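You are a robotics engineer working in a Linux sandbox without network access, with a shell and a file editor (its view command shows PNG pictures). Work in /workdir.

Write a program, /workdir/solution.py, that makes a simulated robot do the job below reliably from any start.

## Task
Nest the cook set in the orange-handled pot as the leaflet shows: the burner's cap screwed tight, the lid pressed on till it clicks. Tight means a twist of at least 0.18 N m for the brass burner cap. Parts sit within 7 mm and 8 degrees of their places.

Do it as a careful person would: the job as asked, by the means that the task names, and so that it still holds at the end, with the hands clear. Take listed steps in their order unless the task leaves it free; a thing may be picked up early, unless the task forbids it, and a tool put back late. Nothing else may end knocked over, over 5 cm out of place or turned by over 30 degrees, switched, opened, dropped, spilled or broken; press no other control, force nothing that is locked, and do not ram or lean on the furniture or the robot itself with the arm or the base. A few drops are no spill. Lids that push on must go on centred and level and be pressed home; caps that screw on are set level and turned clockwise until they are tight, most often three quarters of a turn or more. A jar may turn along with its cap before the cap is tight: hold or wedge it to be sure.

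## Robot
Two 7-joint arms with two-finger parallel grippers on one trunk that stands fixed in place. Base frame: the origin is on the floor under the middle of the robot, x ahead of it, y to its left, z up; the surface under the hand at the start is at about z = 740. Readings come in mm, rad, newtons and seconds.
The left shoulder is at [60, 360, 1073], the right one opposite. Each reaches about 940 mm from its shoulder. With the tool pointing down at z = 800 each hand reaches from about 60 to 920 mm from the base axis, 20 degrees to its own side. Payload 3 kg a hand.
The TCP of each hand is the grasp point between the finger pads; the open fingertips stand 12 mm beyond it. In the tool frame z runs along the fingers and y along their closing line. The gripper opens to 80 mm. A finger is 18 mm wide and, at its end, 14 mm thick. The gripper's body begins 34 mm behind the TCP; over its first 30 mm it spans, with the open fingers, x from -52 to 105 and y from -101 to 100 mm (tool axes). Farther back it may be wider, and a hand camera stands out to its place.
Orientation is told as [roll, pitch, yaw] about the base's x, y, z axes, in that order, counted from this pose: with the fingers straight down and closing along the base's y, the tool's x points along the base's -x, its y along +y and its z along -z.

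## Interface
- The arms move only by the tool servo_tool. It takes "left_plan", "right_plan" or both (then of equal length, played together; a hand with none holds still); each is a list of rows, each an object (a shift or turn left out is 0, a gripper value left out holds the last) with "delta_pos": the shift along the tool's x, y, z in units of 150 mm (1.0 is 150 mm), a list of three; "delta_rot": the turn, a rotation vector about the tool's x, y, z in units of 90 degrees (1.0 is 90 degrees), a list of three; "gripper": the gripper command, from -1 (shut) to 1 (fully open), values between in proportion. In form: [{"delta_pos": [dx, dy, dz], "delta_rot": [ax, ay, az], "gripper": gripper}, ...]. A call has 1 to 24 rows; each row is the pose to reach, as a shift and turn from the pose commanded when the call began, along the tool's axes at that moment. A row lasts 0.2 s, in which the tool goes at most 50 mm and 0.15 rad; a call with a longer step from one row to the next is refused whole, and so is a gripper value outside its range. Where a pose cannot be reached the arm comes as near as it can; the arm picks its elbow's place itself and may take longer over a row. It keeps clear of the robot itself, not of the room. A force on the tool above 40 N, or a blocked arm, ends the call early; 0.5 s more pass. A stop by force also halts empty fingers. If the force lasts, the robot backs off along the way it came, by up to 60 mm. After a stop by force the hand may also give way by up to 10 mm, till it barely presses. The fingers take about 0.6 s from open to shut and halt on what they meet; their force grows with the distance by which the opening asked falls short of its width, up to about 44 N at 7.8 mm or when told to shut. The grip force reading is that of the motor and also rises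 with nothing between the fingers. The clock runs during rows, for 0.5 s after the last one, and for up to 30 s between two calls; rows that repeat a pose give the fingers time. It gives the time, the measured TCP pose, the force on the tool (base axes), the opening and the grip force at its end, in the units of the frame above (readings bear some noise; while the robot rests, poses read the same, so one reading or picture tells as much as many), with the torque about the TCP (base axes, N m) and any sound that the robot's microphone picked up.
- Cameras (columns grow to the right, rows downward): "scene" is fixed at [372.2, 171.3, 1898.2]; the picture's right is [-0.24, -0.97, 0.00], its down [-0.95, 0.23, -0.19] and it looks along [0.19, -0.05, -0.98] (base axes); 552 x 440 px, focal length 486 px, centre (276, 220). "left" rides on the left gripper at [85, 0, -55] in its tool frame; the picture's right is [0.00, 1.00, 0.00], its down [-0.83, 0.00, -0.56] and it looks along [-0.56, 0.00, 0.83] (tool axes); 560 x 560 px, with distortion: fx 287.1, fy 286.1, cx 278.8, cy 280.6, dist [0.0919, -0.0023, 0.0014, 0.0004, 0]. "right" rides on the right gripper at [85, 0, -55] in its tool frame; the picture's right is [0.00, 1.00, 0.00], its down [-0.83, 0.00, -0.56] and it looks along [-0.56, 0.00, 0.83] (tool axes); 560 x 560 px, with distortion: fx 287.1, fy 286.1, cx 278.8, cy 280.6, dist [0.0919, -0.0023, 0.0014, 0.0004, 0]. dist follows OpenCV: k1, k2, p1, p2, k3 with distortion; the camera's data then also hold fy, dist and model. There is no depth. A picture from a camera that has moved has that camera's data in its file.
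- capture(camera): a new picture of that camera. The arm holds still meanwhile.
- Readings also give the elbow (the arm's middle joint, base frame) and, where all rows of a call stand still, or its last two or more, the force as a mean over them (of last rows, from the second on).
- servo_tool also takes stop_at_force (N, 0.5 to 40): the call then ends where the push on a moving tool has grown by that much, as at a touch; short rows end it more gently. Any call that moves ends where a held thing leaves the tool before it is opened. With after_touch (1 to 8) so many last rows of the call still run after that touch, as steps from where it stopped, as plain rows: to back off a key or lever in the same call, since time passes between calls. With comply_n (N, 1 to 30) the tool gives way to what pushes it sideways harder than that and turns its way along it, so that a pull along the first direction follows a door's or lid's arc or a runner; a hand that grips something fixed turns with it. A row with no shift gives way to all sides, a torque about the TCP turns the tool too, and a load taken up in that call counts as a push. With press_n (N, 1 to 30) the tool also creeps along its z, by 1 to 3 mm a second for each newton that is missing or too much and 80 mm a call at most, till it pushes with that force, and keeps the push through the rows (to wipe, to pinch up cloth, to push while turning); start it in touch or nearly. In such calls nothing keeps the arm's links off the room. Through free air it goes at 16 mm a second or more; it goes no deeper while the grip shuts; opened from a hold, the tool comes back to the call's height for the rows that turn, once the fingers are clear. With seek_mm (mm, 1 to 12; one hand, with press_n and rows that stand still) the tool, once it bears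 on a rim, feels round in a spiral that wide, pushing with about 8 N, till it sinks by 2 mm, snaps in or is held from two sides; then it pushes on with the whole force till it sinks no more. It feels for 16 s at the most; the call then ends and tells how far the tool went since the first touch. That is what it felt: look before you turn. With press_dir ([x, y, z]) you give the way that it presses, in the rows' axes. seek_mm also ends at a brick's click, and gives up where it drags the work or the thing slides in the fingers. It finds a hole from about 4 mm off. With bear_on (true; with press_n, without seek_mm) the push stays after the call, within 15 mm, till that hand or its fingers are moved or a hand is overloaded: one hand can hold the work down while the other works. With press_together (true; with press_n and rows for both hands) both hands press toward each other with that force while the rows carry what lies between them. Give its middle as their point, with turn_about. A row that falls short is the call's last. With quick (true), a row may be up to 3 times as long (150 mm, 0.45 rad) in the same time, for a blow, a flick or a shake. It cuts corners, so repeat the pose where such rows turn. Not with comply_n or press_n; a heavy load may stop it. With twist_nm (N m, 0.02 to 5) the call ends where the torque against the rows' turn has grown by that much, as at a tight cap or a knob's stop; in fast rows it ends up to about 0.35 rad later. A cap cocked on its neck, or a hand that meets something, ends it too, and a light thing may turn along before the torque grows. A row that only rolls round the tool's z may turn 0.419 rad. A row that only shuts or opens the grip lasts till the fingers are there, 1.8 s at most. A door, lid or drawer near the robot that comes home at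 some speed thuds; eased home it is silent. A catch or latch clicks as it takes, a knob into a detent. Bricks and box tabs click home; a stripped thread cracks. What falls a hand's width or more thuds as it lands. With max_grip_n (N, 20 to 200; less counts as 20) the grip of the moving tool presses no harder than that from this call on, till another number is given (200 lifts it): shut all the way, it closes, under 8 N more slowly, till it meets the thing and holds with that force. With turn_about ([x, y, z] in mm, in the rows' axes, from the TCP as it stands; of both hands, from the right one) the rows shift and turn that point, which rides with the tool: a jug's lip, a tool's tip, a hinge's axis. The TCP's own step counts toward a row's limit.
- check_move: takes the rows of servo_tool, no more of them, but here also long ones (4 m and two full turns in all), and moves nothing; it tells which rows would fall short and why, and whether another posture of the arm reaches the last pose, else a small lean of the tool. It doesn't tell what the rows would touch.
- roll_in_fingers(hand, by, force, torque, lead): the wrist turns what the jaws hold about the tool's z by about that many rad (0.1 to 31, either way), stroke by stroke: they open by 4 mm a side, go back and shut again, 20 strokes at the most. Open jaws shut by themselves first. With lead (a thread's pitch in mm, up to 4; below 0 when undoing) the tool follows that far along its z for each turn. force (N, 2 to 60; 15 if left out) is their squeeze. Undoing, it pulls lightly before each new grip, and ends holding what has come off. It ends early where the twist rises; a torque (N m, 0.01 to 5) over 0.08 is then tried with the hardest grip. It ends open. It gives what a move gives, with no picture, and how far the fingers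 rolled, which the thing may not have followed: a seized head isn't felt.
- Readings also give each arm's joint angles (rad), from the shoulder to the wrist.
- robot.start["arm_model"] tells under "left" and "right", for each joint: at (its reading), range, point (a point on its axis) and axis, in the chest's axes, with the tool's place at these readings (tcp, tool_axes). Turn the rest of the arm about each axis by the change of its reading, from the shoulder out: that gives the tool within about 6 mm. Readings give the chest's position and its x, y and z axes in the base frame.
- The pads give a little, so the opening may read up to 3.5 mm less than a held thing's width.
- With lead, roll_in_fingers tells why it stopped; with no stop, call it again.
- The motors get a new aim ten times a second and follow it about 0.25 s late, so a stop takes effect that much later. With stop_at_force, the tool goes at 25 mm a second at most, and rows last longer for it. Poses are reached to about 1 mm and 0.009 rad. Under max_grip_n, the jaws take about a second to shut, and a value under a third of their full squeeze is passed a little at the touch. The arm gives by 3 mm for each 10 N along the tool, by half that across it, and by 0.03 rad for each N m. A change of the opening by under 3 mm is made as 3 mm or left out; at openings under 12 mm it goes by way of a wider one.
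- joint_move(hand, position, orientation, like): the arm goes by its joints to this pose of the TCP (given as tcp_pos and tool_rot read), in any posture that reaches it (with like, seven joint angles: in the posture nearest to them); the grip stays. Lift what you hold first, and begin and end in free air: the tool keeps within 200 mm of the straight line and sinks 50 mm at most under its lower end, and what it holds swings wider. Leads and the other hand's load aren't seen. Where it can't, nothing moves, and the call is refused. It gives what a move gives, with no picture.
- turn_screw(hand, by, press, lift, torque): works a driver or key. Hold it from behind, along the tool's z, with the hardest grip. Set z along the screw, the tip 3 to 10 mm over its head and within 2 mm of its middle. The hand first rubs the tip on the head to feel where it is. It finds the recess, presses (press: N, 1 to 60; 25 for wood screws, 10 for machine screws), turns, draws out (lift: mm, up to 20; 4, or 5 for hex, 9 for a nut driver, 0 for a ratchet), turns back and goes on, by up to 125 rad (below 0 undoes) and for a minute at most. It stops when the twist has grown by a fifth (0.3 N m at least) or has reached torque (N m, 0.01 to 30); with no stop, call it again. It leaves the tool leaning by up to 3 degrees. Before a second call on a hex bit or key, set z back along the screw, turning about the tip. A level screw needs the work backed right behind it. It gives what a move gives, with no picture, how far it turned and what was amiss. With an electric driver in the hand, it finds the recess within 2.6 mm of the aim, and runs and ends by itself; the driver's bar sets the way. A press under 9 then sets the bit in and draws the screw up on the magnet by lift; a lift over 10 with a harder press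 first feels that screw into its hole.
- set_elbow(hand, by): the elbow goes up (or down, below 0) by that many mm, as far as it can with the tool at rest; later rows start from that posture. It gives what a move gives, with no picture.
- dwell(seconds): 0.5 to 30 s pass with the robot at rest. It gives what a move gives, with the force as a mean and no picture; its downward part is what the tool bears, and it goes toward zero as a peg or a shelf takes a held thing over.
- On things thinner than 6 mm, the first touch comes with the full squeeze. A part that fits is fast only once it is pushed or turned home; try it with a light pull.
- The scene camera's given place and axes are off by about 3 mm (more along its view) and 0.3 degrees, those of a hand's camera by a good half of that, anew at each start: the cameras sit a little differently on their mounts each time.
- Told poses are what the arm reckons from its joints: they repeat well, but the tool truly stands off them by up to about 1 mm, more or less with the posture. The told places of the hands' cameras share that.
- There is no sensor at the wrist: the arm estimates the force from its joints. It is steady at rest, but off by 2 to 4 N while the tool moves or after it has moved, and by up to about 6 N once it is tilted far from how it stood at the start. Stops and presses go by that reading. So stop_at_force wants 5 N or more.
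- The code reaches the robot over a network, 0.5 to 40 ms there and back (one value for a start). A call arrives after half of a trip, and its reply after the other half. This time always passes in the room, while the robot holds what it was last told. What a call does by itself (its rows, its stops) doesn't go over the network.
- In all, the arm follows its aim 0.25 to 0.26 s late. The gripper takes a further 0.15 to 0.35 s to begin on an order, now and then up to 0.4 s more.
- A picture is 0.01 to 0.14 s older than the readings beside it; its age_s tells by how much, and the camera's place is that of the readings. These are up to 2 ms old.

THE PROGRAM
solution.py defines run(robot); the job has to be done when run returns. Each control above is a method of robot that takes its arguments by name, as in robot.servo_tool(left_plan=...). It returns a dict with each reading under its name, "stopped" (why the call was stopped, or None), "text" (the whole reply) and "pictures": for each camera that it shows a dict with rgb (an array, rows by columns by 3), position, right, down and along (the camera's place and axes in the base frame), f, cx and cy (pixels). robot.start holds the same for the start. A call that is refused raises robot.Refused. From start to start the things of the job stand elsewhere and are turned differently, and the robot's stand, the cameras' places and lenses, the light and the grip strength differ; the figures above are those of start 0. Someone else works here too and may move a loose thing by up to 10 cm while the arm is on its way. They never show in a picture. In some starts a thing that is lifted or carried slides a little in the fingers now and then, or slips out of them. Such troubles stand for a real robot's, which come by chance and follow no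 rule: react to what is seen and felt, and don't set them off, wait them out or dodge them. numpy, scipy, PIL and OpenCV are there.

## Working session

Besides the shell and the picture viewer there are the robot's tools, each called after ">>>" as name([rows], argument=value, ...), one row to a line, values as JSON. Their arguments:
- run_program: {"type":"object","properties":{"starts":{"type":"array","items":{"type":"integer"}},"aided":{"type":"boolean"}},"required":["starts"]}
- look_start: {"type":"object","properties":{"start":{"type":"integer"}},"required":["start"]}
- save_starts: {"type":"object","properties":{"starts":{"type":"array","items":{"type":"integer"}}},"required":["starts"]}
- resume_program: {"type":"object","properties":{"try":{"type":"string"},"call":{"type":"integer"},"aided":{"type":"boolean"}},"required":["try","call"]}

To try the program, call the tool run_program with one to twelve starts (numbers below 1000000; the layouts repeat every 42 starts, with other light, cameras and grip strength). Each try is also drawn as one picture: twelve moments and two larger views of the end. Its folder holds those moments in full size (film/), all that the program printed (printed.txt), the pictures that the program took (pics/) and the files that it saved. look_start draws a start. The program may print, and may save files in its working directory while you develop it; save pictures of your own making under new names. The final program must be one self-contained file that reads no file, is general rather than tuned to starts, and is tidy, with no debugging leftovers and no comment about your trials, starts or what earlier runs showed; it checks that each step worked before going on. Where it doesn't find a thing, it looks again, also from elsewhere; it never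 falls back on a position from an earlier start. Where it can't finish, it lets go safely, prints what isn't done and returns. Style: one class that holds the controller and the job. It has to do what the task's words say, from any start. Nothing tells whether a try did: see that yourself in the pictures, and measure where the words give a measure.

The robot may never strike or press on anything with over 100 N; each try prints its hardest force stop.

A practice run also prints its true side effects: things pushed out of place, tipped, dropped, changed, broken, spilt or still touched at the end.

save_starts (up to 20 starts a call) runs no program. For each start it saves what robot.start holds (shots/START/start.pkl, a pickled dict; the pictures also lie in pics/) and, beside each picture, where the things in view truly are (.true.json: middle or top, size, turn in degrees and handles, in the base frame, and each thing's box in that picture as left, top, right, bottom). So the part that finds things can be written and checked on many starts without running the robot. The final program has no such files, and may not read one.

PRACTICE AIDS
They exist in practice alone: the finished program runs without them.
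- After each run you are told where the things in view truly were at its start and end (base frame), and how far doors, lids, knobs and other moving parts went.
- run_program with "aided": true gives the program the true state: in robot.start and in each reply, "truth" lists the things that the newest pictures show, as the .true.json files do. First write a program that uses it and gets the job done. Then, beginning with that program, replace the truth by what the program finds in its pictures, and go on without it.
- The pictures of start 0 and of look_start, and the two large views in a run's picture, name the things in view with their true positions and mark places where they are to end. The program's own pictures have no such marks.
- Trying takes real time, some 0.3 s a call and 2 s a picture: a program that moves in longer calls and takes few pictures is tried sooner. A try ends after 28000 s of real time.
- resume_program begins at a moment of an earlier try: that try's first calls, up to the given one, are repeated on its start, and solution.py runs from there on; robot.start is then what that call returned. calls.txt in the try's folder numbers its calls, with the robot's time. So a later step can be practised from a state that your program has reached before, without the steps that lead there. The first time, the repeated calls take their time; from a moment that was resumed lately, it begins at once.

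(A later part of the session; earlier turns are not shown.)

>>> run_program(starts=[32,10], aided=true)

```text
start 32: the program ran to its end; ended at 656 s after 337 calls; force stops 0; side effects: none; picture: runs/019_start32/film.png
truly, at the start (base frame, mm): orange-handled pot middle [635.0, -10.0, 795.0], turned -90.0 degrees; bright inner pot middle [573.0, 189.0, 790.0], turned -23.0 degrees; green camp bowl middle [553.0, -182.0, 786.0], turned -74.0 degrees; orange camp bowl middle [703.0, 364.0, 782.0], turned 149.0 degrees; brass spirit burner middle [786.0, 29.0, 774.0], turned 161.0 degrees; black simmer ring middle [783.0, 158.0, 761.0], turned 160.0 degrees; red windshield middle [550.0, 367.0, 779.0], turned 78.0 degrees; brass burner cap middle [734.0, -217.0, 761.0], turned 44.0 degrees; cook set lid middle [785.0, -388.0, 769.0], turned 167.0 degrees; cook set board middle [668.0, -10.0, 747.0], turned -90.0 degrees
truly, at the end (base frame, mm): orange-handled pot middle [638.0, -16.0, 795.0], turned -100.0 degrees; bright inner pot middle [638.0, -17.0, 793.0], turned -37.0 degrees; green camp bowl middle [641.0, -15.0, 793.0], turned -77.0 degrees; orange camp bowl middle [644.0, -14.0, 793.0], turned 105.0 degrees; brass spirit burner middle [647.0, -19.0, 790.0], turned 68.0 degrees; black simmer ring middle [648.0, -20.0, 809.0], turned 138.0 degrees; red windshield middle [643.0, -13.0, 795.0], turned 48.0 degrees; brass burner cap middle [647.0, -19.0, 807.0], turned 62.0 degrees; cook set lid middle [641.0, -17.0, 843.0], turned 169.0 degrees; green hiking shorts middle [529.0, -692.0, 773.0], its own corners (two of the hem, then the upper outer ends) [[482.0, -682.0, 741.0], [487.0, -799.0, 741.0], [596.0, -814.0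, 745.0], [622.0, -665.0, 743.0]], the middle of its top edge [551.0, -769.0, 741.0], 19% lying open
: [-2.9, 0.7, 7.0]
left_mean force: [-2.31, -0.44, 6.34]
left_ft_torque: [0.09, -0.16, -0.1]
left_finger_gap: 60.7
left_gripper_force: 40.4
left_joint angles: [0.243, 0.822, 0.401, 1.585, -0.41, 0.815, -0.237]
left_elbow: [327.0, 261.1, 1232.0]
right_tcp_pos: [430.3, -438.6, 1092.3]
right_tool_rot: [-0.0
[291 577s]  release at [640.9 -20.6 818. ] F [-2.9  0.7  7. ] gap 60.7
[296 582s] SEAT ring [ 0.4 -2.   0. ] sc 0.89 err [-0.4 -1.3  0. ] T0
[296 582s] GRIP windshield left yaw -0.85 side -1 slant 0.00 True 0.3
[298 586s]  locate windshield [550.1 366.4 755. ] t0.0 off 2.0 sc 0.87 err [ 0.1 -0.6  0. ] T0
[300 588s]  locate windshield [549.7 366.6 755. ] t0.0 off 0.4 sc 0.89 err [-0.3 -0.4  0. ] T0
[306 599s]  load windshield was [ 0.1 44.6 50.8] t0.3 now [-0.5 43.1 49.5] t1.0 sc 0.78 gap 2.2 err [-1.3 -0.1  0.9] T0
[306 599s]  aim [639.4 -16.3 771. ] t0.0 pot [639.5 -17.5 755. ] t0.0 sc 0.85 tcp [596.3 -25.  819.8]
[309 607s]  release at [596.1 -24.5 841.4] F [-1.5 -0.3 -0.9] gap 2.2
[313 611s]  locate pot [639.9 -19.  755. ] t0.0 off 1.5 sc 0.91 err [-0.6 -1.4  0. ] T0
[313 611s] SEAT windshield [ 2.1  4.5 -0. ] sc 0.91 err [-0.  -0.5  0. ] T0
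[313 611s] GRIP lid right yaw 0.67 side 1 slant 0.00 True 0.4
[316 620s]  locate lid [ 785.1 -388.1  755. ] t0.0 off 1.2 sc 0.86 err [ 0.1 -0.1  0. ] T0
[318 621s]  locate lid [ 785. -388.  755.] t0.0 off 0.1 sc 0.87 err [ 0. -0.  0.] T0
[324 633s]  load lid was [-0.3 -0.1 25.8] t0.3 now [ 0.   0.  25.5] t0.2 sc 0.73 gap 22.9 err [-0.6 -0.7 -0.3] T0
[324 633s]  aim [640.2 -17.7 830. ] t0.0 pot [640.2 -17.7 755. ] t0.0 sc 0.80 tcp [640.3 -17.6 855.5]
   [327] stop: stopped in row 14 (right hand): the force on the tool changed by as much as was asked; the commanded pose now  | heard None 
[328 641s]   bear 12.595055722633022 [640.3 -17.6 856. ] -> [-0.3  0.1 -0.1] F [-1.2 -2.5 11.8]
[329 642s]   bear 4.194576271620383 [640.  -17.5 855.9] -> [-0.1  0.1 -0.3] F [-0.6 -2.  15.1]
   [330] stop:  | heard snap 
[330 644s]   bear 6.893558490888802 [639.9 -17.4 855.6] -> [ 0.  -0.4 -0.8] F [-0.2 -2.  18. ]
[331 645s]   bear 3.991619603042775 [639.9 -17.8 854.8] -> [-0.1  0.   0. ] F [-0.8 -1.9 19.7]
[332 647s]   bear -27.674810088184984 [639.8 -17.8 854.8] -> [-0.1  0.2  0. ] F [-2.6 -1.4  0. ]
[332 647s]  release at [639.7 -17.6 854.8] F [-2.6 -1.4  0. ] gap 22.9
[336 651s] SEAT lid [ 0.9  0.1 -0. ] sc 0.86 err [-0.7 -0.   1. ] T0
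The cook set is nested, the cap tight and the lid home.
END calls 337 pics 71 clock 656 cpu 38

start 10: the program ran to its end; ended at 730 s after 384 calls; force stops 0; side effects: none; picture: runs/019_start10/film.png
truly, at the start (base frame, mm): orange-handled pot middle [579.0, 10.0, 791.0], turned 160.0 degrees; bright inner pot middle [658.0, 204.0, 790.0], turned 102.0 degrees; green camp bowl middle [712.0, -183.0, 786.0], turned -175.0 degrees; orange camp bowl middle [916.0, 345.0, 782.0], turned -173.0 degrees; brass spirit burner middle [747.0, -1.0, 774.0], turned 47.0 degrees; black simmer ring middle [844.0, 151.0, 761.0], turned -150.0 degrees; red windshield middle [618.0, 427.0, 774.0], turned 25.0 degrees; brass burner cap middle [846.0, 3.0, 761.0], turned 5.0 degrees; cook set lid middle [701.0, -382.0, 769.0], turned 10.0 degrees
truly, at the end (base frame, mm): orange-handled pot middle [514.0, 15.0, 780.0], turned 170.0 degrees; bright inner pot middle [512.0, 12.0, 778.0], turned 83.0 degrees; green camp bowl middle [512.0, 13.0, 778.0], turned -162.0 degrees; orange camp bowl middle [510.0, 11.0, 778.0], turned 140.0 degrees; brass spirit burner middle [509.0, 8.0, 775.0], turned -102.0 degrees; black simmer ring middle [510.0, 8.0, 794.0], turned -156.0 degrees; red windshield middle [513.0, 11.0, 780.0], turned -13.0 degrees; brass burner cap middle [509.0, 8.0, 792.0], turned 85.0 degrees; cook set lid middle [513.0, 12.0, 828.0], turned 22.0 degrees
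4.7 755. ] t0.0 off 1.3 sc 0.86 err [0.4 0.7 0. ] T0
[328 629s]  locate ring [790.2 154.7 755. ] t0.0 off 0.2 sc 0.83 err [0.2 0.7 0. ] T0
[334 640s]  load ring was [-0.5  0.  15.6] t0.2 now [ 0.4 -0.4 15.3] t0.4 sc 0.77 gap 61.0 err [ 0.4  1.  -0.4] T0
[334 640s]  aim [511.7   8.6 788. ] t0.0 pot [514.2  11.4 740. ] t0.0 sc 0.53 tcp [512.3   8.5 803.3]
   [337] stop: stopped in row 13 (left hand): the force on the tool changed by as much as was asked; the commanded pose now l | heard None 
[337 647s]  release at [512.5   8.7 805. ] F [-0.4 -0.8 -0.5] gap 61.0
[342 652s] SEAT ring [-3.2 -4.   0. ] sc 0.90 err [0.5 0.1 0. ] T0
[342 652s] GRIP windshield left yaw -0.75 side -1 slant 0.00 True 0.3
[344 657s]  locate windshield [623.2 426.3 750.6] t14.9 off 2.8 sc 0.87 err [-0.6  1.5 -0.2] T14
[346 658s]  locate windshield [623.1 426.3 750.4] t14.6 off 0.2 sc 0.87 err [-0.6  1.6 -0.4] T14
[352 670s]  load windshield was [ 0.1 45.2 50.3] t0.4 now [ 1.7 45.  50.1] t0.4 sc 0.78 gap 2.3 err [ 0.8  1.9 -0.3] T1
[352 670s]  aim [513.6  11.9 756. ] t0.0 pot [514.1  11.4 740. ] t0.0 sc 0.89 tcp [469.5   4.2 806.4]
[355 678s]  release at [469.4   4.2 826.6] F [-0.3  1.1 -1.4] gap 2.3
[360 684s] SEAT windshield [-0.3 -1.9  0. ] sc 0.89 err [ 0.3 -0.1  0. ] T0
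[360 684s] GRIP lid right yaw 0.67 side 1 slant 0.00 True 0.4
[363 692s]  locate lid [ 701.9 -381.7  755. ] t0.0 off 0.9 sc 0.87 err [0.9 0.3 0. ] T0
[365 694s]  locate lid [ 702.  -381.7  755. ] t0.0 off 0.1 sc 0.88 err [1.  0.3 0. ] T0
[371 706s]  load lid was [ 0.  -0.3 26.2] t0.0 now [ 0.4 -0.1 27.3] t0.6 sc 0.83 gap 22.9 err [ 0.7 -0.2 -1.5] T0
[371 706s]  aim [513.8  12.3 815. ] t0.0 pot [513.8  12.3 740. ] t0.0 sc 0.74 tcp [514.2  12.9 842.3]
   [375] stop: stopped in row 14 (right hand): the force on the tool changed by as much as was asked; the commanded pose now  | heard None 
[376 716s]   bear 15.089964367464418 [514.6  12.8 841.6] -> [-0.6 -0.2 -0.2] F [ 3.4 -0.5 13.3]
   [377] stop:  | heard snap 
[377 717s]   bear 8.697020394100043 [514.   12.6 841.4] -> [-0.2 -0.3 -0.9] F [ 4.1 -0.9 19. ]
[378 718s]   bear 3.0036150776944623 [513.8  12.3 840.5] -> [0. 0. 0.] F [ 3.5 -1.6 21.2]
[379 720s]   bear -26.790599839258924 [513.8  12.3 840.5] -> [0.  0.1 0. ] F [ 2.1 -0.6 -2.3]
[379 720s]  release at [513.8  12.4 840.5] F [ 2.1 -0.6 -2.3] gap 22.9
[383 725s] SEAT lid [ 0.7  0.  -0. ] sc 0.87 err [ 0.7 -0.2  1. ] T0
The cook set is nested, the cap tight and the lid home.
END calls 384 pics 85 clock 730 cpu 37
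```

```bash
cd /workdir; cut -c1-170 runs/019_start32/printed.txt | sed -n '/GRIP cap/,/GRIP windshield/p'; grep -E 'SEAT|NUDGE|Trouble|calib' runs/019_start32/printed.txt | cut -c1-150
```

```text
[177 334s] GRIP cap right yaw 0.92 side 1 slant 0.00 True 0.4
[180 343s]  locate cap [ 734.5 -217.4  755. ] t0.0 off 1.0 sc 0.87 err [ 0.5 -0.4  0.5] T0
[182 344s]  locate cap [ 733.8 -217.8  755. ] t0.0 off 0.8 sc 0.87 err [-0.2 -0.8  0.5] T0
[188 355s]  load cap was [-0.1 -0.8 15.8] t0.2 now [ 0.3 -0.3 15. ] t1.0 sc 0.73 gap 52.9 err [-0.7 -1.5  0.5] T0
[188 355s]  aim [639.  -18.7 805. ] t0.0 pot [639.5 -17.7 755. ] t0.0 sc 0.93 tcp [639.  -18.1 820. ]
   [191] stop: stopped in row 13 (right hand): the force on the tool changed by as much as was asked; the commanded pose now  | heard None 
[191 362s]  release at [639.3 -18.  821.9] F [-0.6 -1.1  0.7] gap 52.9
[196 367s] SEAT cap [-0.9  1.5  0. ] sc 0.86 err [-0.4 -0.4 -0.5] T0
[198 368s] SEAT cap [-0.7  1.5  0. ] sc 0.83 err [ 0.  -0.3 -0.5] T0
[205 383s]   bear 22.097165719374715 [639.5 -17.2 821.3] -> [-0.4  0.1 -1. ] F [ 0.4 -2.3 18.2]
[206 384s]   bear 5.797784015142209 [639.1 -17.1 820.3] -> [-0.8 -0.1 -0.3] F [ 0.8 -1.7 22.2]
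[207 389s]   twist 2.50/2.50 False [638.3 -17.3 819. ] F [-0.4  0.  21.3] Tz -0.03 gap 52.9
[208 393s]   twist 2.50/2.50 False [639.  -17.  818.4] F [-3.4  1.9 20.4] Tz -0.09 gap 52.9
[209 395s]   bear -27.894949734516924 [639.  -17.  818.4] -> [ 0.8 -0.8  0.7] F [-1.7 -0.2  2.1]
[219 417s]   bear 21.797226662711672 [639.  -17.4 819.4] -> [ 0.   0.  -0.8] F [-0.7 -1.9 18.6]
[220 418s]   bear 5.38887066928833 [639.  -17.4 818.6] -> [-0.4  0.  -0.2] F [-0.2 -1.4 22.4]
[221 423s]   twist 2.50/2.50 False [638.6 -17.3 817.4] F [-1.9 -1.3 22.8] Tz 0.00 gap 53.3
[222 428s]   twist 2.50/2.50 False [638.7 -16.9 816.6] F [-3.5 -0.6 18.7] Tz -0.28 gap 53.3
[223 430s]   bear -27.186097332000003 [638.7 -16.9 816.6] -> [ 1.2 -0.7  0.7] F [-2.4 -0.2  0.1]
[233 452s]   bear 22.70429671955203 [640.  -17.6 816.7] -> [-1.1  0.1 -0.8] F [-2.7  0.7 18.6]
[234 454s]   bear 5.3890624840235475 [638.9 -17.5 815.9] -> [-0.5 -0.1 -0.2] F [-2.1  1.  22.6]
   [235] stop: stopped in row 5 (right hand): the torque grew by the amount asked; the commanded pose is now the measured one | heard None 
[235 455s]   twist 0.47/2.50 True [638.4 -17.5 816.1] F [-2.7 -1.8  3.5] Tz -0.01 gap 53.3
[236 458s]   bear 20.476587318626176 [638.4 -17.5 816.1] -> [-0.6  0.  -0.6] F [-1.7 -2.  18.6]
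[237 459s]   bear 5.368027556950462 [637.8 -17.5 815.5] -> [-0.3 -0.2 -0.2] F [-1.7 -0.8 22. ]
[238 461s]   twist 0.70/0.70 False [637.5 -17.9 814.9] F [-4.1 -1.  22.8] Tz 0.00 gap 53.3
[239 465s]   twist 2.50/2.50 False [637.5 -17.9 813.8] F [-1.3  1.7 18.9] Tz 0.05 gap 53.3
[240 468s]   twist 1.33/1.33 False [637.4 -18.2 813.4] F [-0.6  1.8 19.3] Tz -0.16 gap 53.3
[241 470s]   bear -25.84461487557664 [637.4 -18.2 813.4] -> [0.8 0.  0.6] F [-2.3  0.9  2.7]
[251 492s]   bear 22.400173627478885 [640.4 -18.3 813.7] -> [-1.5  0.3 -0.9] F [-0.9  0.5 15.3]
[252 494s]   bear 8.695801648279375 [638.9 -18.  812.8] -> [-0.5  0.  -0.3] F [-1.6  0.6 22.9]
   [253] stop: stopped in row 8 (right hand): the torque grew by the amount asked; the commanded pose is now the measured one | heard None 
[253 496s]   twist 0.91/2.50 True [638.7 -18.2 812.9] F [-1.8 -0.4  2.8] Tz -0.24 gap 53.3
[254 498s]   bear 21.188554898292132 [638.7 -18.2 812.9] -> [-0.5  0.4 -0.3] F [-0.6 -0.7 17.8]
[255 499s]   bear 6.191609761595714 [638.2 -17.8 812.6] -> [-0.5  0.  -0.3] F [-0.5 -0.5 23.3]
   [256] stop: stopped in row 3 (right hand): the torque grew by the amount asked; the commanded pose is now the measured one | heard None 
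[256 500s]   twist 0.11/0.70 True [638.3 -17.7 813. ] F [-4.9 -1.2  8.5] Tz -0.07 gap 53.3
[257 502s]   bear 15.459962424749978 [638.3 -17.7 813. ] -> [-0.3 -0.4 -0.4] F [-3.3 -0.7 18.7]
[258 503s]   bear 5.256729540784132 [638.  -18.1 812.6] -> [-0.3  0.1 -0.2] F [-3.  -1.4 22.8]
[259 506s]   twist 0.69/0.70 False [638.  -19.2 812.4] F [ 0.5 -3.  20.5] Tz -0.14 gap 53.3
   [260] stop: stopped in row 3 (right hand): the torque grew by the amount asked; the commanded pose is now the measured one | heard None 
[260 507s]   twist 0.31/2.50 True [637.9 -19.  812.8] F [-2.4  0.8  3.6] Tz -0.16 gap 53.3
[261 509s]   bear 20.386714749424915 [637.9 -19.  812.8] -> [ 0.   0.1 -0.5] F [-1.5 -0.1 18.8]
[262 510s]   bear 5.178567527810493 [637.9 -18.9 812.3] -> [ 0.  -0.1 -0.4] F [-1.9  0.3 21.7]
[263 512s]   twist 0.70/0.70 False [638.1 -19.4 811.9] F [-3.5  0.1 25.6] Tz -0.06 gap 53.3
   [264] stop: stopped in row 6 (right hand): the torque grew by the amount asked; the commanded pose is now the measured one | heard None 
[264 515s]   twist 0.69/2.28 True [639.4 -20.3 812.6] F [-3.1 -0.6  6.4] Tz -0.14 gap 53.3
[265 517s]   bear 17.511556081679327 [639.4 -20.3 812.6] -> [-0.1 -0.1 -0.4] F [-2.1 -0.1 18.4]
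[266 518s]   bear 5.536624796308406 [639.3 -20.4 812.2] -> [-0.2  0.3 -0.2] F [-2.4 -0.8 22.4]
   [267] stop: stopped in row 3 (right hand): the torque grew by the amount asked; the commanded pose is now the measured one | heard None 
[267 519s]   twist 0.10/0.70 True [640.6 -20.8 812.7] F [-2.4  1.   6. ] Tz -0.31 gap 53.3
[268 521s]   bear 17.918259685245417 [640.6 -20.8 812.7] -> [-0.1 -0.1 -0.6] F [-1.8  1.  18.8]
[269 523s]   bear 5.143667739128144 [640.5 -20.9 812.1] -> [-0.2  0.1 -0.1] F [-1.3  0.4 22.4]
   [270] stop: stopped in row 2 (right hand): the torque grew by the amount asked; the commanded pose is now the measured one | heard None 
[270 523s]   twist 0.06/0.70 True [641.3 -21.4 812.7] F [-1.9  0.2  6.3] Tz -0.21 gap 53.3
[276 531s]  locate pot [640.3 -17.3 755. ] t0.0 off 1.7 sc 0.93 err [-0.1  0.3  0. ] T0
[276 531s] SEAT cap [ 1.2 -0.7  0. ] sc 0.87 err [ 1.5  1.  -3.5] T0
[276 531s] GRIP ring left yaw -0.68 side 1 slant 0.00 True 0.5
[279 540s]  locate ring [782.8 157.5 755. ] t0.0 off 1.6 sc 0.72 err [-0.2 -0.5  0. ] T0
[281 542s]  locate ring [782.6 157.7 755. ] t0.0 off 0.4 sc 0.74 err [-0.4 -0.3  0. ] T0
[287 553s]  load ring was [-0.3  0.3 15.4] t0.3 now [ 0.4 -0.7 14.1] t0.2 sc 0.78 gap 60.7 err [-0.6  0.4  1.4] T0
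[287 553s]  aim [640.9 -20.4 803. ] t0.0 pot [639.8 -18.6 755. ] t0.0 sc 0.73 tcp [641.6 -20.4 817.1]
   [290] stop: stopped in row 13 (left hand): the force on the tool changed by as much as was asked; the commanded pose now l | heard None 
   [291] stop:  | heard None clock: 576.8
left_tcp_pos: [640.9, -20.6, 818.0]
left_tool_rot: [0.005, 0.0, -1.051]
left_force: [-2.9, 0.7, 7.0]
left_mean force: [-2.31, -0.44, 6.34]
left_ft_torque: [0.09, -0.16, -0.1]
left_finger_gap: 60.7
left_gripper_force: 40.4
left_joint angles: [0.243, 0.822, 0.401, 1.585, -0.41, 0.815, -0.237]
left_elbow: [327.0, 261.1, 1232.0]
right_tcp_pos: [430.3, -438.6, 1092.3]
right_tool_rot: [-0.0
[291 577s]  release at [640.9 -20.6 818. ] F [-2.9  0.7  7. ] gap 60.7
[296 582s] SEAT ring [ 0.4 -2.   0. ] sc 0.89 err [-0.4 -1.3  0. ] T0
[296 582s] GRIP windshield left yaw -0.85 side -1 slant 0.00 True 0.3
Trouble: the pot sits badly in the fingers
[80 155s] calib left [0.2 0.8 0.7] [0.3 0.2 0.2] [640.3 -18.6 755. ] t0.0 err [-0.2 -1.   0. ] T0
[90 176s] calib right [-0.4 -0.5  3. ] [0.2 0.2 0.1] [640.8 -17.2 755. ] t0.0 err [0.3 0.4 0. ] T0
[109 212s] SEAT inner pot [-1.7 -0.1  0. ] sc 0.82 err [ 0.5 -1.3 -0.5] T0
[127 245s] SEAT green bowl [-1.1  0.9  0. ] sc 0.88 err [-1.4 -1.6  0.5] T0
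[144 276s] SEAT orange bowl [-0.2  2.5  0. ] sc 0.93 err [0.  0.3 0.5] T0
[177 334s] SEAT burner [-0.2  0.8  0. ] sc 0.92 err [ 0.5 -0.4  0. ] T0
[196 367s] SEAT cap [-0.9  1.5  0. ] sc 0.86 err [-0.4 -0.4 -0.5] T0
[198 368s] SEAT cap [-0.7  1.5  0. ] sc 0.83 err [ 0.  -0.3 -0.5] T0
[276 531s] SEAT cap [ 1.2 -0.7  0. ] sc 0.87 err [ 1.5  1.  -3.5] T0
[296 582s] SEAT ring [ 0.4 -2.   0. ] sc 0.89 err [-0.4 -1.3  0. ] T0
[313 611s] SEAT windshield [ 2.1  4.5 -0. ] sc 0.91 err [-0.  -0.5  0. ] T0
[336 651s] SEAT lid [ 0.9  0.1 -0. ] sc 0.86 err [-0.7 -0.   1. ] T0
```

```bash
cd /workdir; cut -c1-170 runs/019_start10/printed.txt | sed -n '/SEAT cap/,/GRIP ring/p'; grep -E 'SEAT|NUDGE|Trouble|calib|GRIP|spot' runs/019_start10/printed.txt | cut -c1-150
```

```text
[240 445s] SEAT cap [ 0.3 -0.2  0. ] sc 0.86 err [ 0.5  0.6 -0.5] T0
[242 446s]  locate pot [513.7  11.5 740. ] t0.0 off 1.7 sc 0.89 err [0.3 0.9 0. ] T0
[242 446s] SEAT cap [ 0.6 -2.   0. ] sc 0.86 err [ 0.2  0.5 -0.5] T0
[249 461s]   bear 23.799166502786644 [513.   11.8 806.3] -> [-0.3  0.3 -1.3] F [ 0.5  1.  16.6]
[250 463s]   bear 7.403960567717828 [512.7  12.1 805. ] -> [-0.3  0.2 -0.2] F [ 0.8  0.7 20.3]
[251 464s]   bear 3.7111123855296313 [512.4  12.3 804.8] -> [-0.1  0.  -0.2] F [ 0.8  0.7 22.7]
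[252 470s]   twist 2.50/2.50 False [512.3  13.2 801.2] F [ 0.6 -0.2 20.8] Tz 0.01 gap 53.5
[253 475s]   twist 2.50/2.50 False [511.5  13.4 799.3] F [ 1.9 -0.9 19. ] Tz 0.03 gap 53.5
[254 477s]   bear -34.9142394560341 [511.5  13.4 799.3] -> [ 1.2 -0.9  4.8] F [-1.   0.3 -2.6]
[264 500s]   bear 24.0 [513.8  12.3 803.7] -> [-0.6  0.1 -0.7] F [-0.3  0.3 15.4]
[265 501s]   bear 8.598845237892933 [513.2  12.4 803. ] -> [-0.4 -0.1 -2.1] F [ 0.4 -0.4 19.2]
[266 502s]   bear 4.805840095980155 [512.8  12.3 800.9] -> [-0.2  0.3 -0.2] F [ 0.9 -0.5 22.2]
[267 507s]   twist 2.50/2.50 False [512.9  12.9 798.1] F [-1.   1.  21.7] Tz 0.07 gap 53.5
[268 511s]   twist 2.50/2.50 False [511.6  13.4 795.8] F [-1.3  1.6 21.4] Tz 0.16 gap 53.5
[269 514s]   bear -37.40468533387309 [511.6  13.4 795.8] -> [ 2.  -0.7  5.5] F [ 0.5  0.2 -2.4]
[279 536s]   bear 24.0 [513.   12.4 801.7] -> [ 0.2  0.  -0.8] F [ 1.  -0.3 18. ]
[280 537s]   bear 6.013526616061512 [513.2  12.4 800.9] -> [-0.7  0.4 -2.6] F [-0.4  1.4 16.4]
[281 539s]   bear 7.587154930076004 [512.5  12.8 798.3] -> [-0.3  0.2 -0.2] F [-0.7  1.  20.5]
[282 543s]   twist 2.50/2.50 False [512.2  12.7 795.4] F [ 0.3 -0.7 21.6] Tz -0.07 gap 53.5
[283 549s]   twist 2.50/2.50 False [511.2  13.4 793.6] F [ 0.5  0.4 20.8] Tz 0.08 gap 53.5
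[284 552s]   bear -37.600681546137515 [511.2  13.4 793.6] -> [ 1.4 -1.1  5.3] F [-1.1  0.5 -1.9]
[294 574s]   bear 24.0 [513.2  11.8 798.9] -> [-0.6  0.4 -1.3] F [ 0.8 -0.7 15.8]
[295 575s]   bear 8.203192036888064 [512.6  12.2 797.6] -> [-0.1  0.4 -2.2] F [ 0.9 -0.2 18.8]
[296 577s]   bear 5.209766129015719 [512.5  12.6 795.4] -> [-0.2  0.  -0.2] F [ 0.9  0.7 22. ]
[297 581s]   twist 2.50/2.50 False [511.9  13.  793.7] F [-0.6 -1.  20.5] Tz 0.08 gap 53.5
   [298] stop: stopped in row 5 (left hand): the torque grew by the amount asked; the commanded pose is now the measured one | heard None 
[298 583s]   twist 0.62/2.50 True [511.2  12.3 794.6] F [-0.4 -0.1  1.5] Tz -0.03 gap 53.5
[299 585s]   bear 22.49844959892803 [511.2  12.3 794.6] -> [-0.4 -0.1 -0.9] F [ 1.7  0.1 20.6]
[300 586s]   bear 3.416358890177964 [510.8  12.2 793.7] -> [ 0.   0.2 -0.1] F [ 0.3  0.3 23.3]
   [301] stop: stopped in row 3 (left hand): the torque grew by the amount asked; the commanded pose is now the measured one | heard None 
[301 587s]   twist 0.16/0.70 True [510.4  11.7 794.2] F [-0.5 -0.4  1.5] Tz 0.03 gap 53.5
[302 589s]   bear 22.50018629932286 [510.4  11.7 794.2] -> [ 0.3  0.  -0.6] F [ 0.   0.7 22.5]
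   [303] stop: stopped in row 3 (left hand): the torque grew by the amount asked; the commanded pose is now the measured one | heard None 
[303 590s]   twist 0.24/0.70 True [509.6  11.3 794.5] F [0.9 0.3 3.1] Tz 0.04 gap 53.5
[309 598s] SEAT cap [-5.9 -2.8  0. ] sc 0.80 err [-4.  -2.3 -7.3] T0
[309 598s] GRIP ring left yaw -0.97 side 1 slant -0.30 False 1.7
[21 43s] GRIP pot left yaw -1.61 side -1 slant 0.00 True 0.3
[30 57s]  spot [510.  12. 740.] from [582.7   8.3 873.9]
[46 86s] calib left [-0.9  0.5 -1. ] [-0.1 -0.  -0. ] [513.8  11.5 740. ] t0.0 err [0.4 0.9 0. ] T0
[56 107s] calib right [ 1.1  2.2 -1.1] [-0.  -0.4  0. ] [513.6  10.1 740. ] t0.0 err [ 0.2 -0.5  0. ] T0
[56 107s] GRIP inner pot left yaw -1.12 side -1 slant 0.00 True 0.3
[77 146s] SEAT inner pot [-1.1  0.6  0. ] sc 0.94 err [ 0.8  1.2 -0.5] T0
[77 146s] GRIP green bowl right yaw 1.12 side 1 slant 0.00 True 0.4
[96 181s] SEAT green bowl [ 0.3  0.2 -0. ] sc 0.86 err [ 0.9 -1.7  0.5] T0
[96 181s] GRIP orange bowl left yaw -0.73 side -1 slant -0.30 False 1.8
[106 200s]  spot [806. 348. 755.] from [914.7 346.9 875.6]
[111 212s] GRIP orange bowl left yaw -0.88 side -1 slant 0.00 True 0.4
[130 242s] SEAT orange bowl [-1.   1.1  0. ] sc 0.94 err [1.1 0.4 0.5] T0
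[130 242s] GRIP burner right yaw 1.19 side 1 slant 0.00 True 0.8
Trouble: the burner does not sit in its place
[167 306s] GRIP burner right yaw 1.70 side 1 slant 0.00 True 2.1
Trouble: the burner is not where it was
[187 343s] GRIP burner left yaw -1.66 side 1 slant 0.00 True 2.1
[206 383s] SEAT burner [ 0.5 -0.5  0. ] sc 0.88 err [0.2 0.1 0. ] T0
[206 383s] GRIP cap left yaw -3.41 side 1 slant 0.60 False 2.2
[216 400s]  spot [750.  44. 755.] from [845.5   4.  876.8]
[221 415s] GRIP cap left yaw -1.29 side 1 slant 0.00 True 0.4
[240 445s] SEAT cap [ 0.3 -0.2  0. ] sc 0.86 err [ 0.5  0.6 -0.5] T0
[242 446s] SEAT cap [ 0.6 -2.   0. ] sc 0.86 err [ 0.2  0.5 -0.5] T0
[309 598s] SEAT cap [-5.9 -2.8  0. ] sc 0.80 err [-4.  -2.3 -7.3] T0
[309 598s] GRIP ring left yaw -0.97 side 1 slant -0.30 False 1.7
[318 613s]  spot [790. 156. 755.] from [843.7 151.4 871.1]
[323 624s] GRIP ring left yaw -1.13 side 1 slant 0.00 True 0.4
[342 652s] SEAT ring [-3.2 -4.   0. ] sc 0.90 err [0.5 0.1 0. ] T0
[342 652s] GRIP windshield left yaw -0.75 side -1 slant 0.00 True 0.3
[360 684s] SEAT windshield [-0.3 -1.9  0. ] sc 0.89 err [ 0.3 -0.1  0. ] T0
[360 684s] GRIP lid right yaw 0.67 side 1 slant 0.00 True 0.4
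[383 725s] SEAT lid [ 0.7  0.  -0. ] sc 0.87 err [ 0.7 -0.2  1. ] T0
```

```bash
cd /workdir && wc -l src/*.py && cat src/a_head.py src/b_class.py
```

```text
  114 src/a_head.py
   14 src/b_class.py
  124 src/c_motion.py
  142 src/d_plan.py
  261 src/v_vision.py
   93 src/w_find.py
  264 src/x_job.py
    3 src/z_run.py
 1015 total
"""Nests a camping cook set in its pot, in the order of the leaflet.

Every part is round, so each is modelled as a few circles about an axis and is
located by fitting those circles to the edges in the hand cameras' pictures.
Lengths are in mm, angles in rad, all in the base frame unless said otherwise.
"""
from collections import namedtuple
from itertools import product

import cv2
import numpy as np
from scipy.spatial.transform import Rotation

UP = np.array([0.0, 0.0, 1.0])
DOWN = np.diag([-1.0, 1.0, -1.0])       # tool axes with the fingers straight down
SIDE = {"left": 1, "right": -1}
SHOULDER = {hand: np.array([60.0, 360.0 * side, 1073.0]) for hand, side in SIDE.items()}
PARK = {hand: np.array([430.0, 440.0 * side, 1090.0]) for hand, side in SIDE.items()}
TIP = 12.0                              # from the TCP to the fingertips
WIDE = 80.0                             # the fingers' full opening
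GIVE_ALONG, GIVE_OUTWARD = 0.42, 0.13   # mm per N that the arm yields as it presses down
THREAD_PITCH = 2.0
SEEN = 0.45                             # the least score at which a part counts as found
TABLE_Z, BOARD_Z = 740.0, 755.0
BOARD_HALF = np.array([150.0, 440.0])

# Colours as log(red / green) and log(blue / green), counted from the table's wood.
SHADES = (("wood", 0.0, 0.0), ("wood", -0.12, 0.02), ("teal", -0.29, 0.22), ("grey", -0.17, 0.34),
          ("grey", -0.13, 0.22), ("brass", 0.02, -0.26), ("green", -0.5, -0.3), ("orange", 0.28, -0.22),
          ("orange", 0.42, -0.55), ("red", 0.2, 0.2), ("red", 0.5, 0.1))

# Where a part is: the middle of its foot and the direction of its axis.
Pose = namedtuple("Pose", "foot axis")
# wall:     a vessel's wall thickness (it is pinched by the wall), 0 for other parts
# width:    the gap between the fingers that hold it
# bite:     how far below its top the fingertips reach
# seat:     the height of its foot over the pot's foot when it is put in its place
# outlines: circles (radius, height, side, weight) that show as edges on the side
#           NEAR to the camera, on the FAR side, or ALL round
# patches:  circles (radius, height, colour) along which it shows that colour
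Part = namedtuple("Part", "radius height wall width bite seat outlines patches")
NEAR, FAR, ALL = 1, -1, 0


def vessel(radius, height, wall, seat, colour):
    outlines = ((radius - 0.25, height - 0.5, FAR, 1.0), (radius - wall, height - 0.5, NEAR, 1.0),
                (radius - 1.2, 1.5, NEAR, 0.3))
    return Part(radius, height, wall, wall, 10.0, seat, outlines, ((radius - 2, height - 8, colour),))


# In the order of the leaflet.
PARTS = {
    "pot": vessel(75.0, 80.0, 2.3, 0.0, "grey"),
    "inner pot": vessel(68.0, 69.0, 2.3, 4.0, "grey"),
    "green bowl": vessel(60.5, 61.0, 2.5, 8.0, "green"),
    "orange bowl": vessel(53.5, 53.0, 2.5, 12.0, "orange"),
    "burner": Part(29.5, 38.0, 0.0, 45.0, 10.0, 16.0,
                   ((22.8, 37.5, ALL, 0.7), (14.5, 38.0, ALL, 1.0), (29.4, 24.0, NEAR, 0.7),
                    (29.0, 1.0, NEAR, 0.3)), ((19.0, 38.0, "brass"),)),
    "cap": Part(27.0, 13.0, 0.0, 53.3, 9.0, 50.0,
                ((26.8, 12.3, FAR, 1.0), (26.7, 12.5, NEAR, 0.6), (26.6, 0.8, NEAR, 0.6)),
                ((20.0, 13.0, "brass"), (7.0, 13.0, "brass"))),
    "ring": Part(31.0, 12.0, 0.0, 60.7, 8.5, 48.0,
                 ((30.6, 11.5, FAR, 1.0), (11.9, 12.0, NEAR, 1.0), (11.5, 12.0, FAR, 0.5),
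                  (30.5, 11.5, NEAR, 0.3), (30.9, 0.8, NEAR, 0.6)), ((22.0, 12.0, "grey"),)),
    "windshield": vessel(47.0, 48.0, 2.5, 16.0, "red"),
    "lid": Part(76.5, 28.0, 0.0, 23.0, 14.0, 75.0,
                ((76.3, 8.5, FAR, 1.0), (75.3, 7.0, NEAR, 1.0), (11.7, 27.5, FAR, 0.7),
                 (11.5, 11.0, NEAR, 0.3)), ((55.0, 10.0, "grey"), (5.0, 28.0, "orange"))),
}


def unit(vector):
    return np.asarray(vector, float) / np.linalg.norm(vector, axis=-1, keepdims=True)


def turn(rotation_vector):
    return cv2.Rodrigues(np.array(rotation_vector, float))[0]


def wrap(angle):
    return (angle + np.pi) % (2 * np.pi) - np.pi


def lean_of(axis):
    """The rotation vector that tips the vertical onto this axis."""
    cross = np.cross(UP, axis)
    sine = np.linalg.norm(cross)
    return cross * (np.arctan2(sine, axis[2]) / sine) if sine > 1e-9 else np.zeros(3)


def tilt_of(pose):
    return np.linalg.norm(lean_of(pose.axis))


def attitude(yaw, lean=(0.0, 0.0, 0.0)):
    """Tool axes: fingers down, turned by yaw about the vertical, then leaned."""
    return turn(lean) @ turn(UP * yaw) @ DOWN


def spokes(axis, count):
    """Unit vectors spread evenly round an axis (or round each of several axes)."""
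    first = unit(np.cross(axis, [0.05, 1.0, 0.0]))[..., None, :]
    second = np.cross(np.asarray(axis)[..., None, :], first)
    angle = np.arange(count)[:, None] * (2 * np.pi / count)
    return np.cos(angle) * first + np.sin(angle) * second


def plane(centre, half, step, height):
    """A level grid of points; its rows run along y."""
    x, y = np.meshgrid(*(c + np.arange(-h, h + step / 2, step) for c, h in zip(centre, half)), indexing="ij")
    return np.dstack([x, y, np.full_like(x, height)])


class CookSet:
    """The robot's controller and the job. A step that goes wrong raises RuntimeError."""

    def __init__(self, robot):
        self.robot = robot
        self.state = dict(robot.start)
        self.opening = {hand: WIDE for hand in SIDE}
        self.wood = {hand: self.wood_colour(robot.start["pictures"][hand]) for hand in SIDE}
        self.mount = {hand: np.zeros(6) for hand in SIDE}   # shift and turn of each camera
        self.board = None
        self.where = {}         # the last seen pose of each part that is not in a hand
        self.nested = ["pot"]
        self.held = None        # (hand, part, the part's pose in the tool's frame)
```

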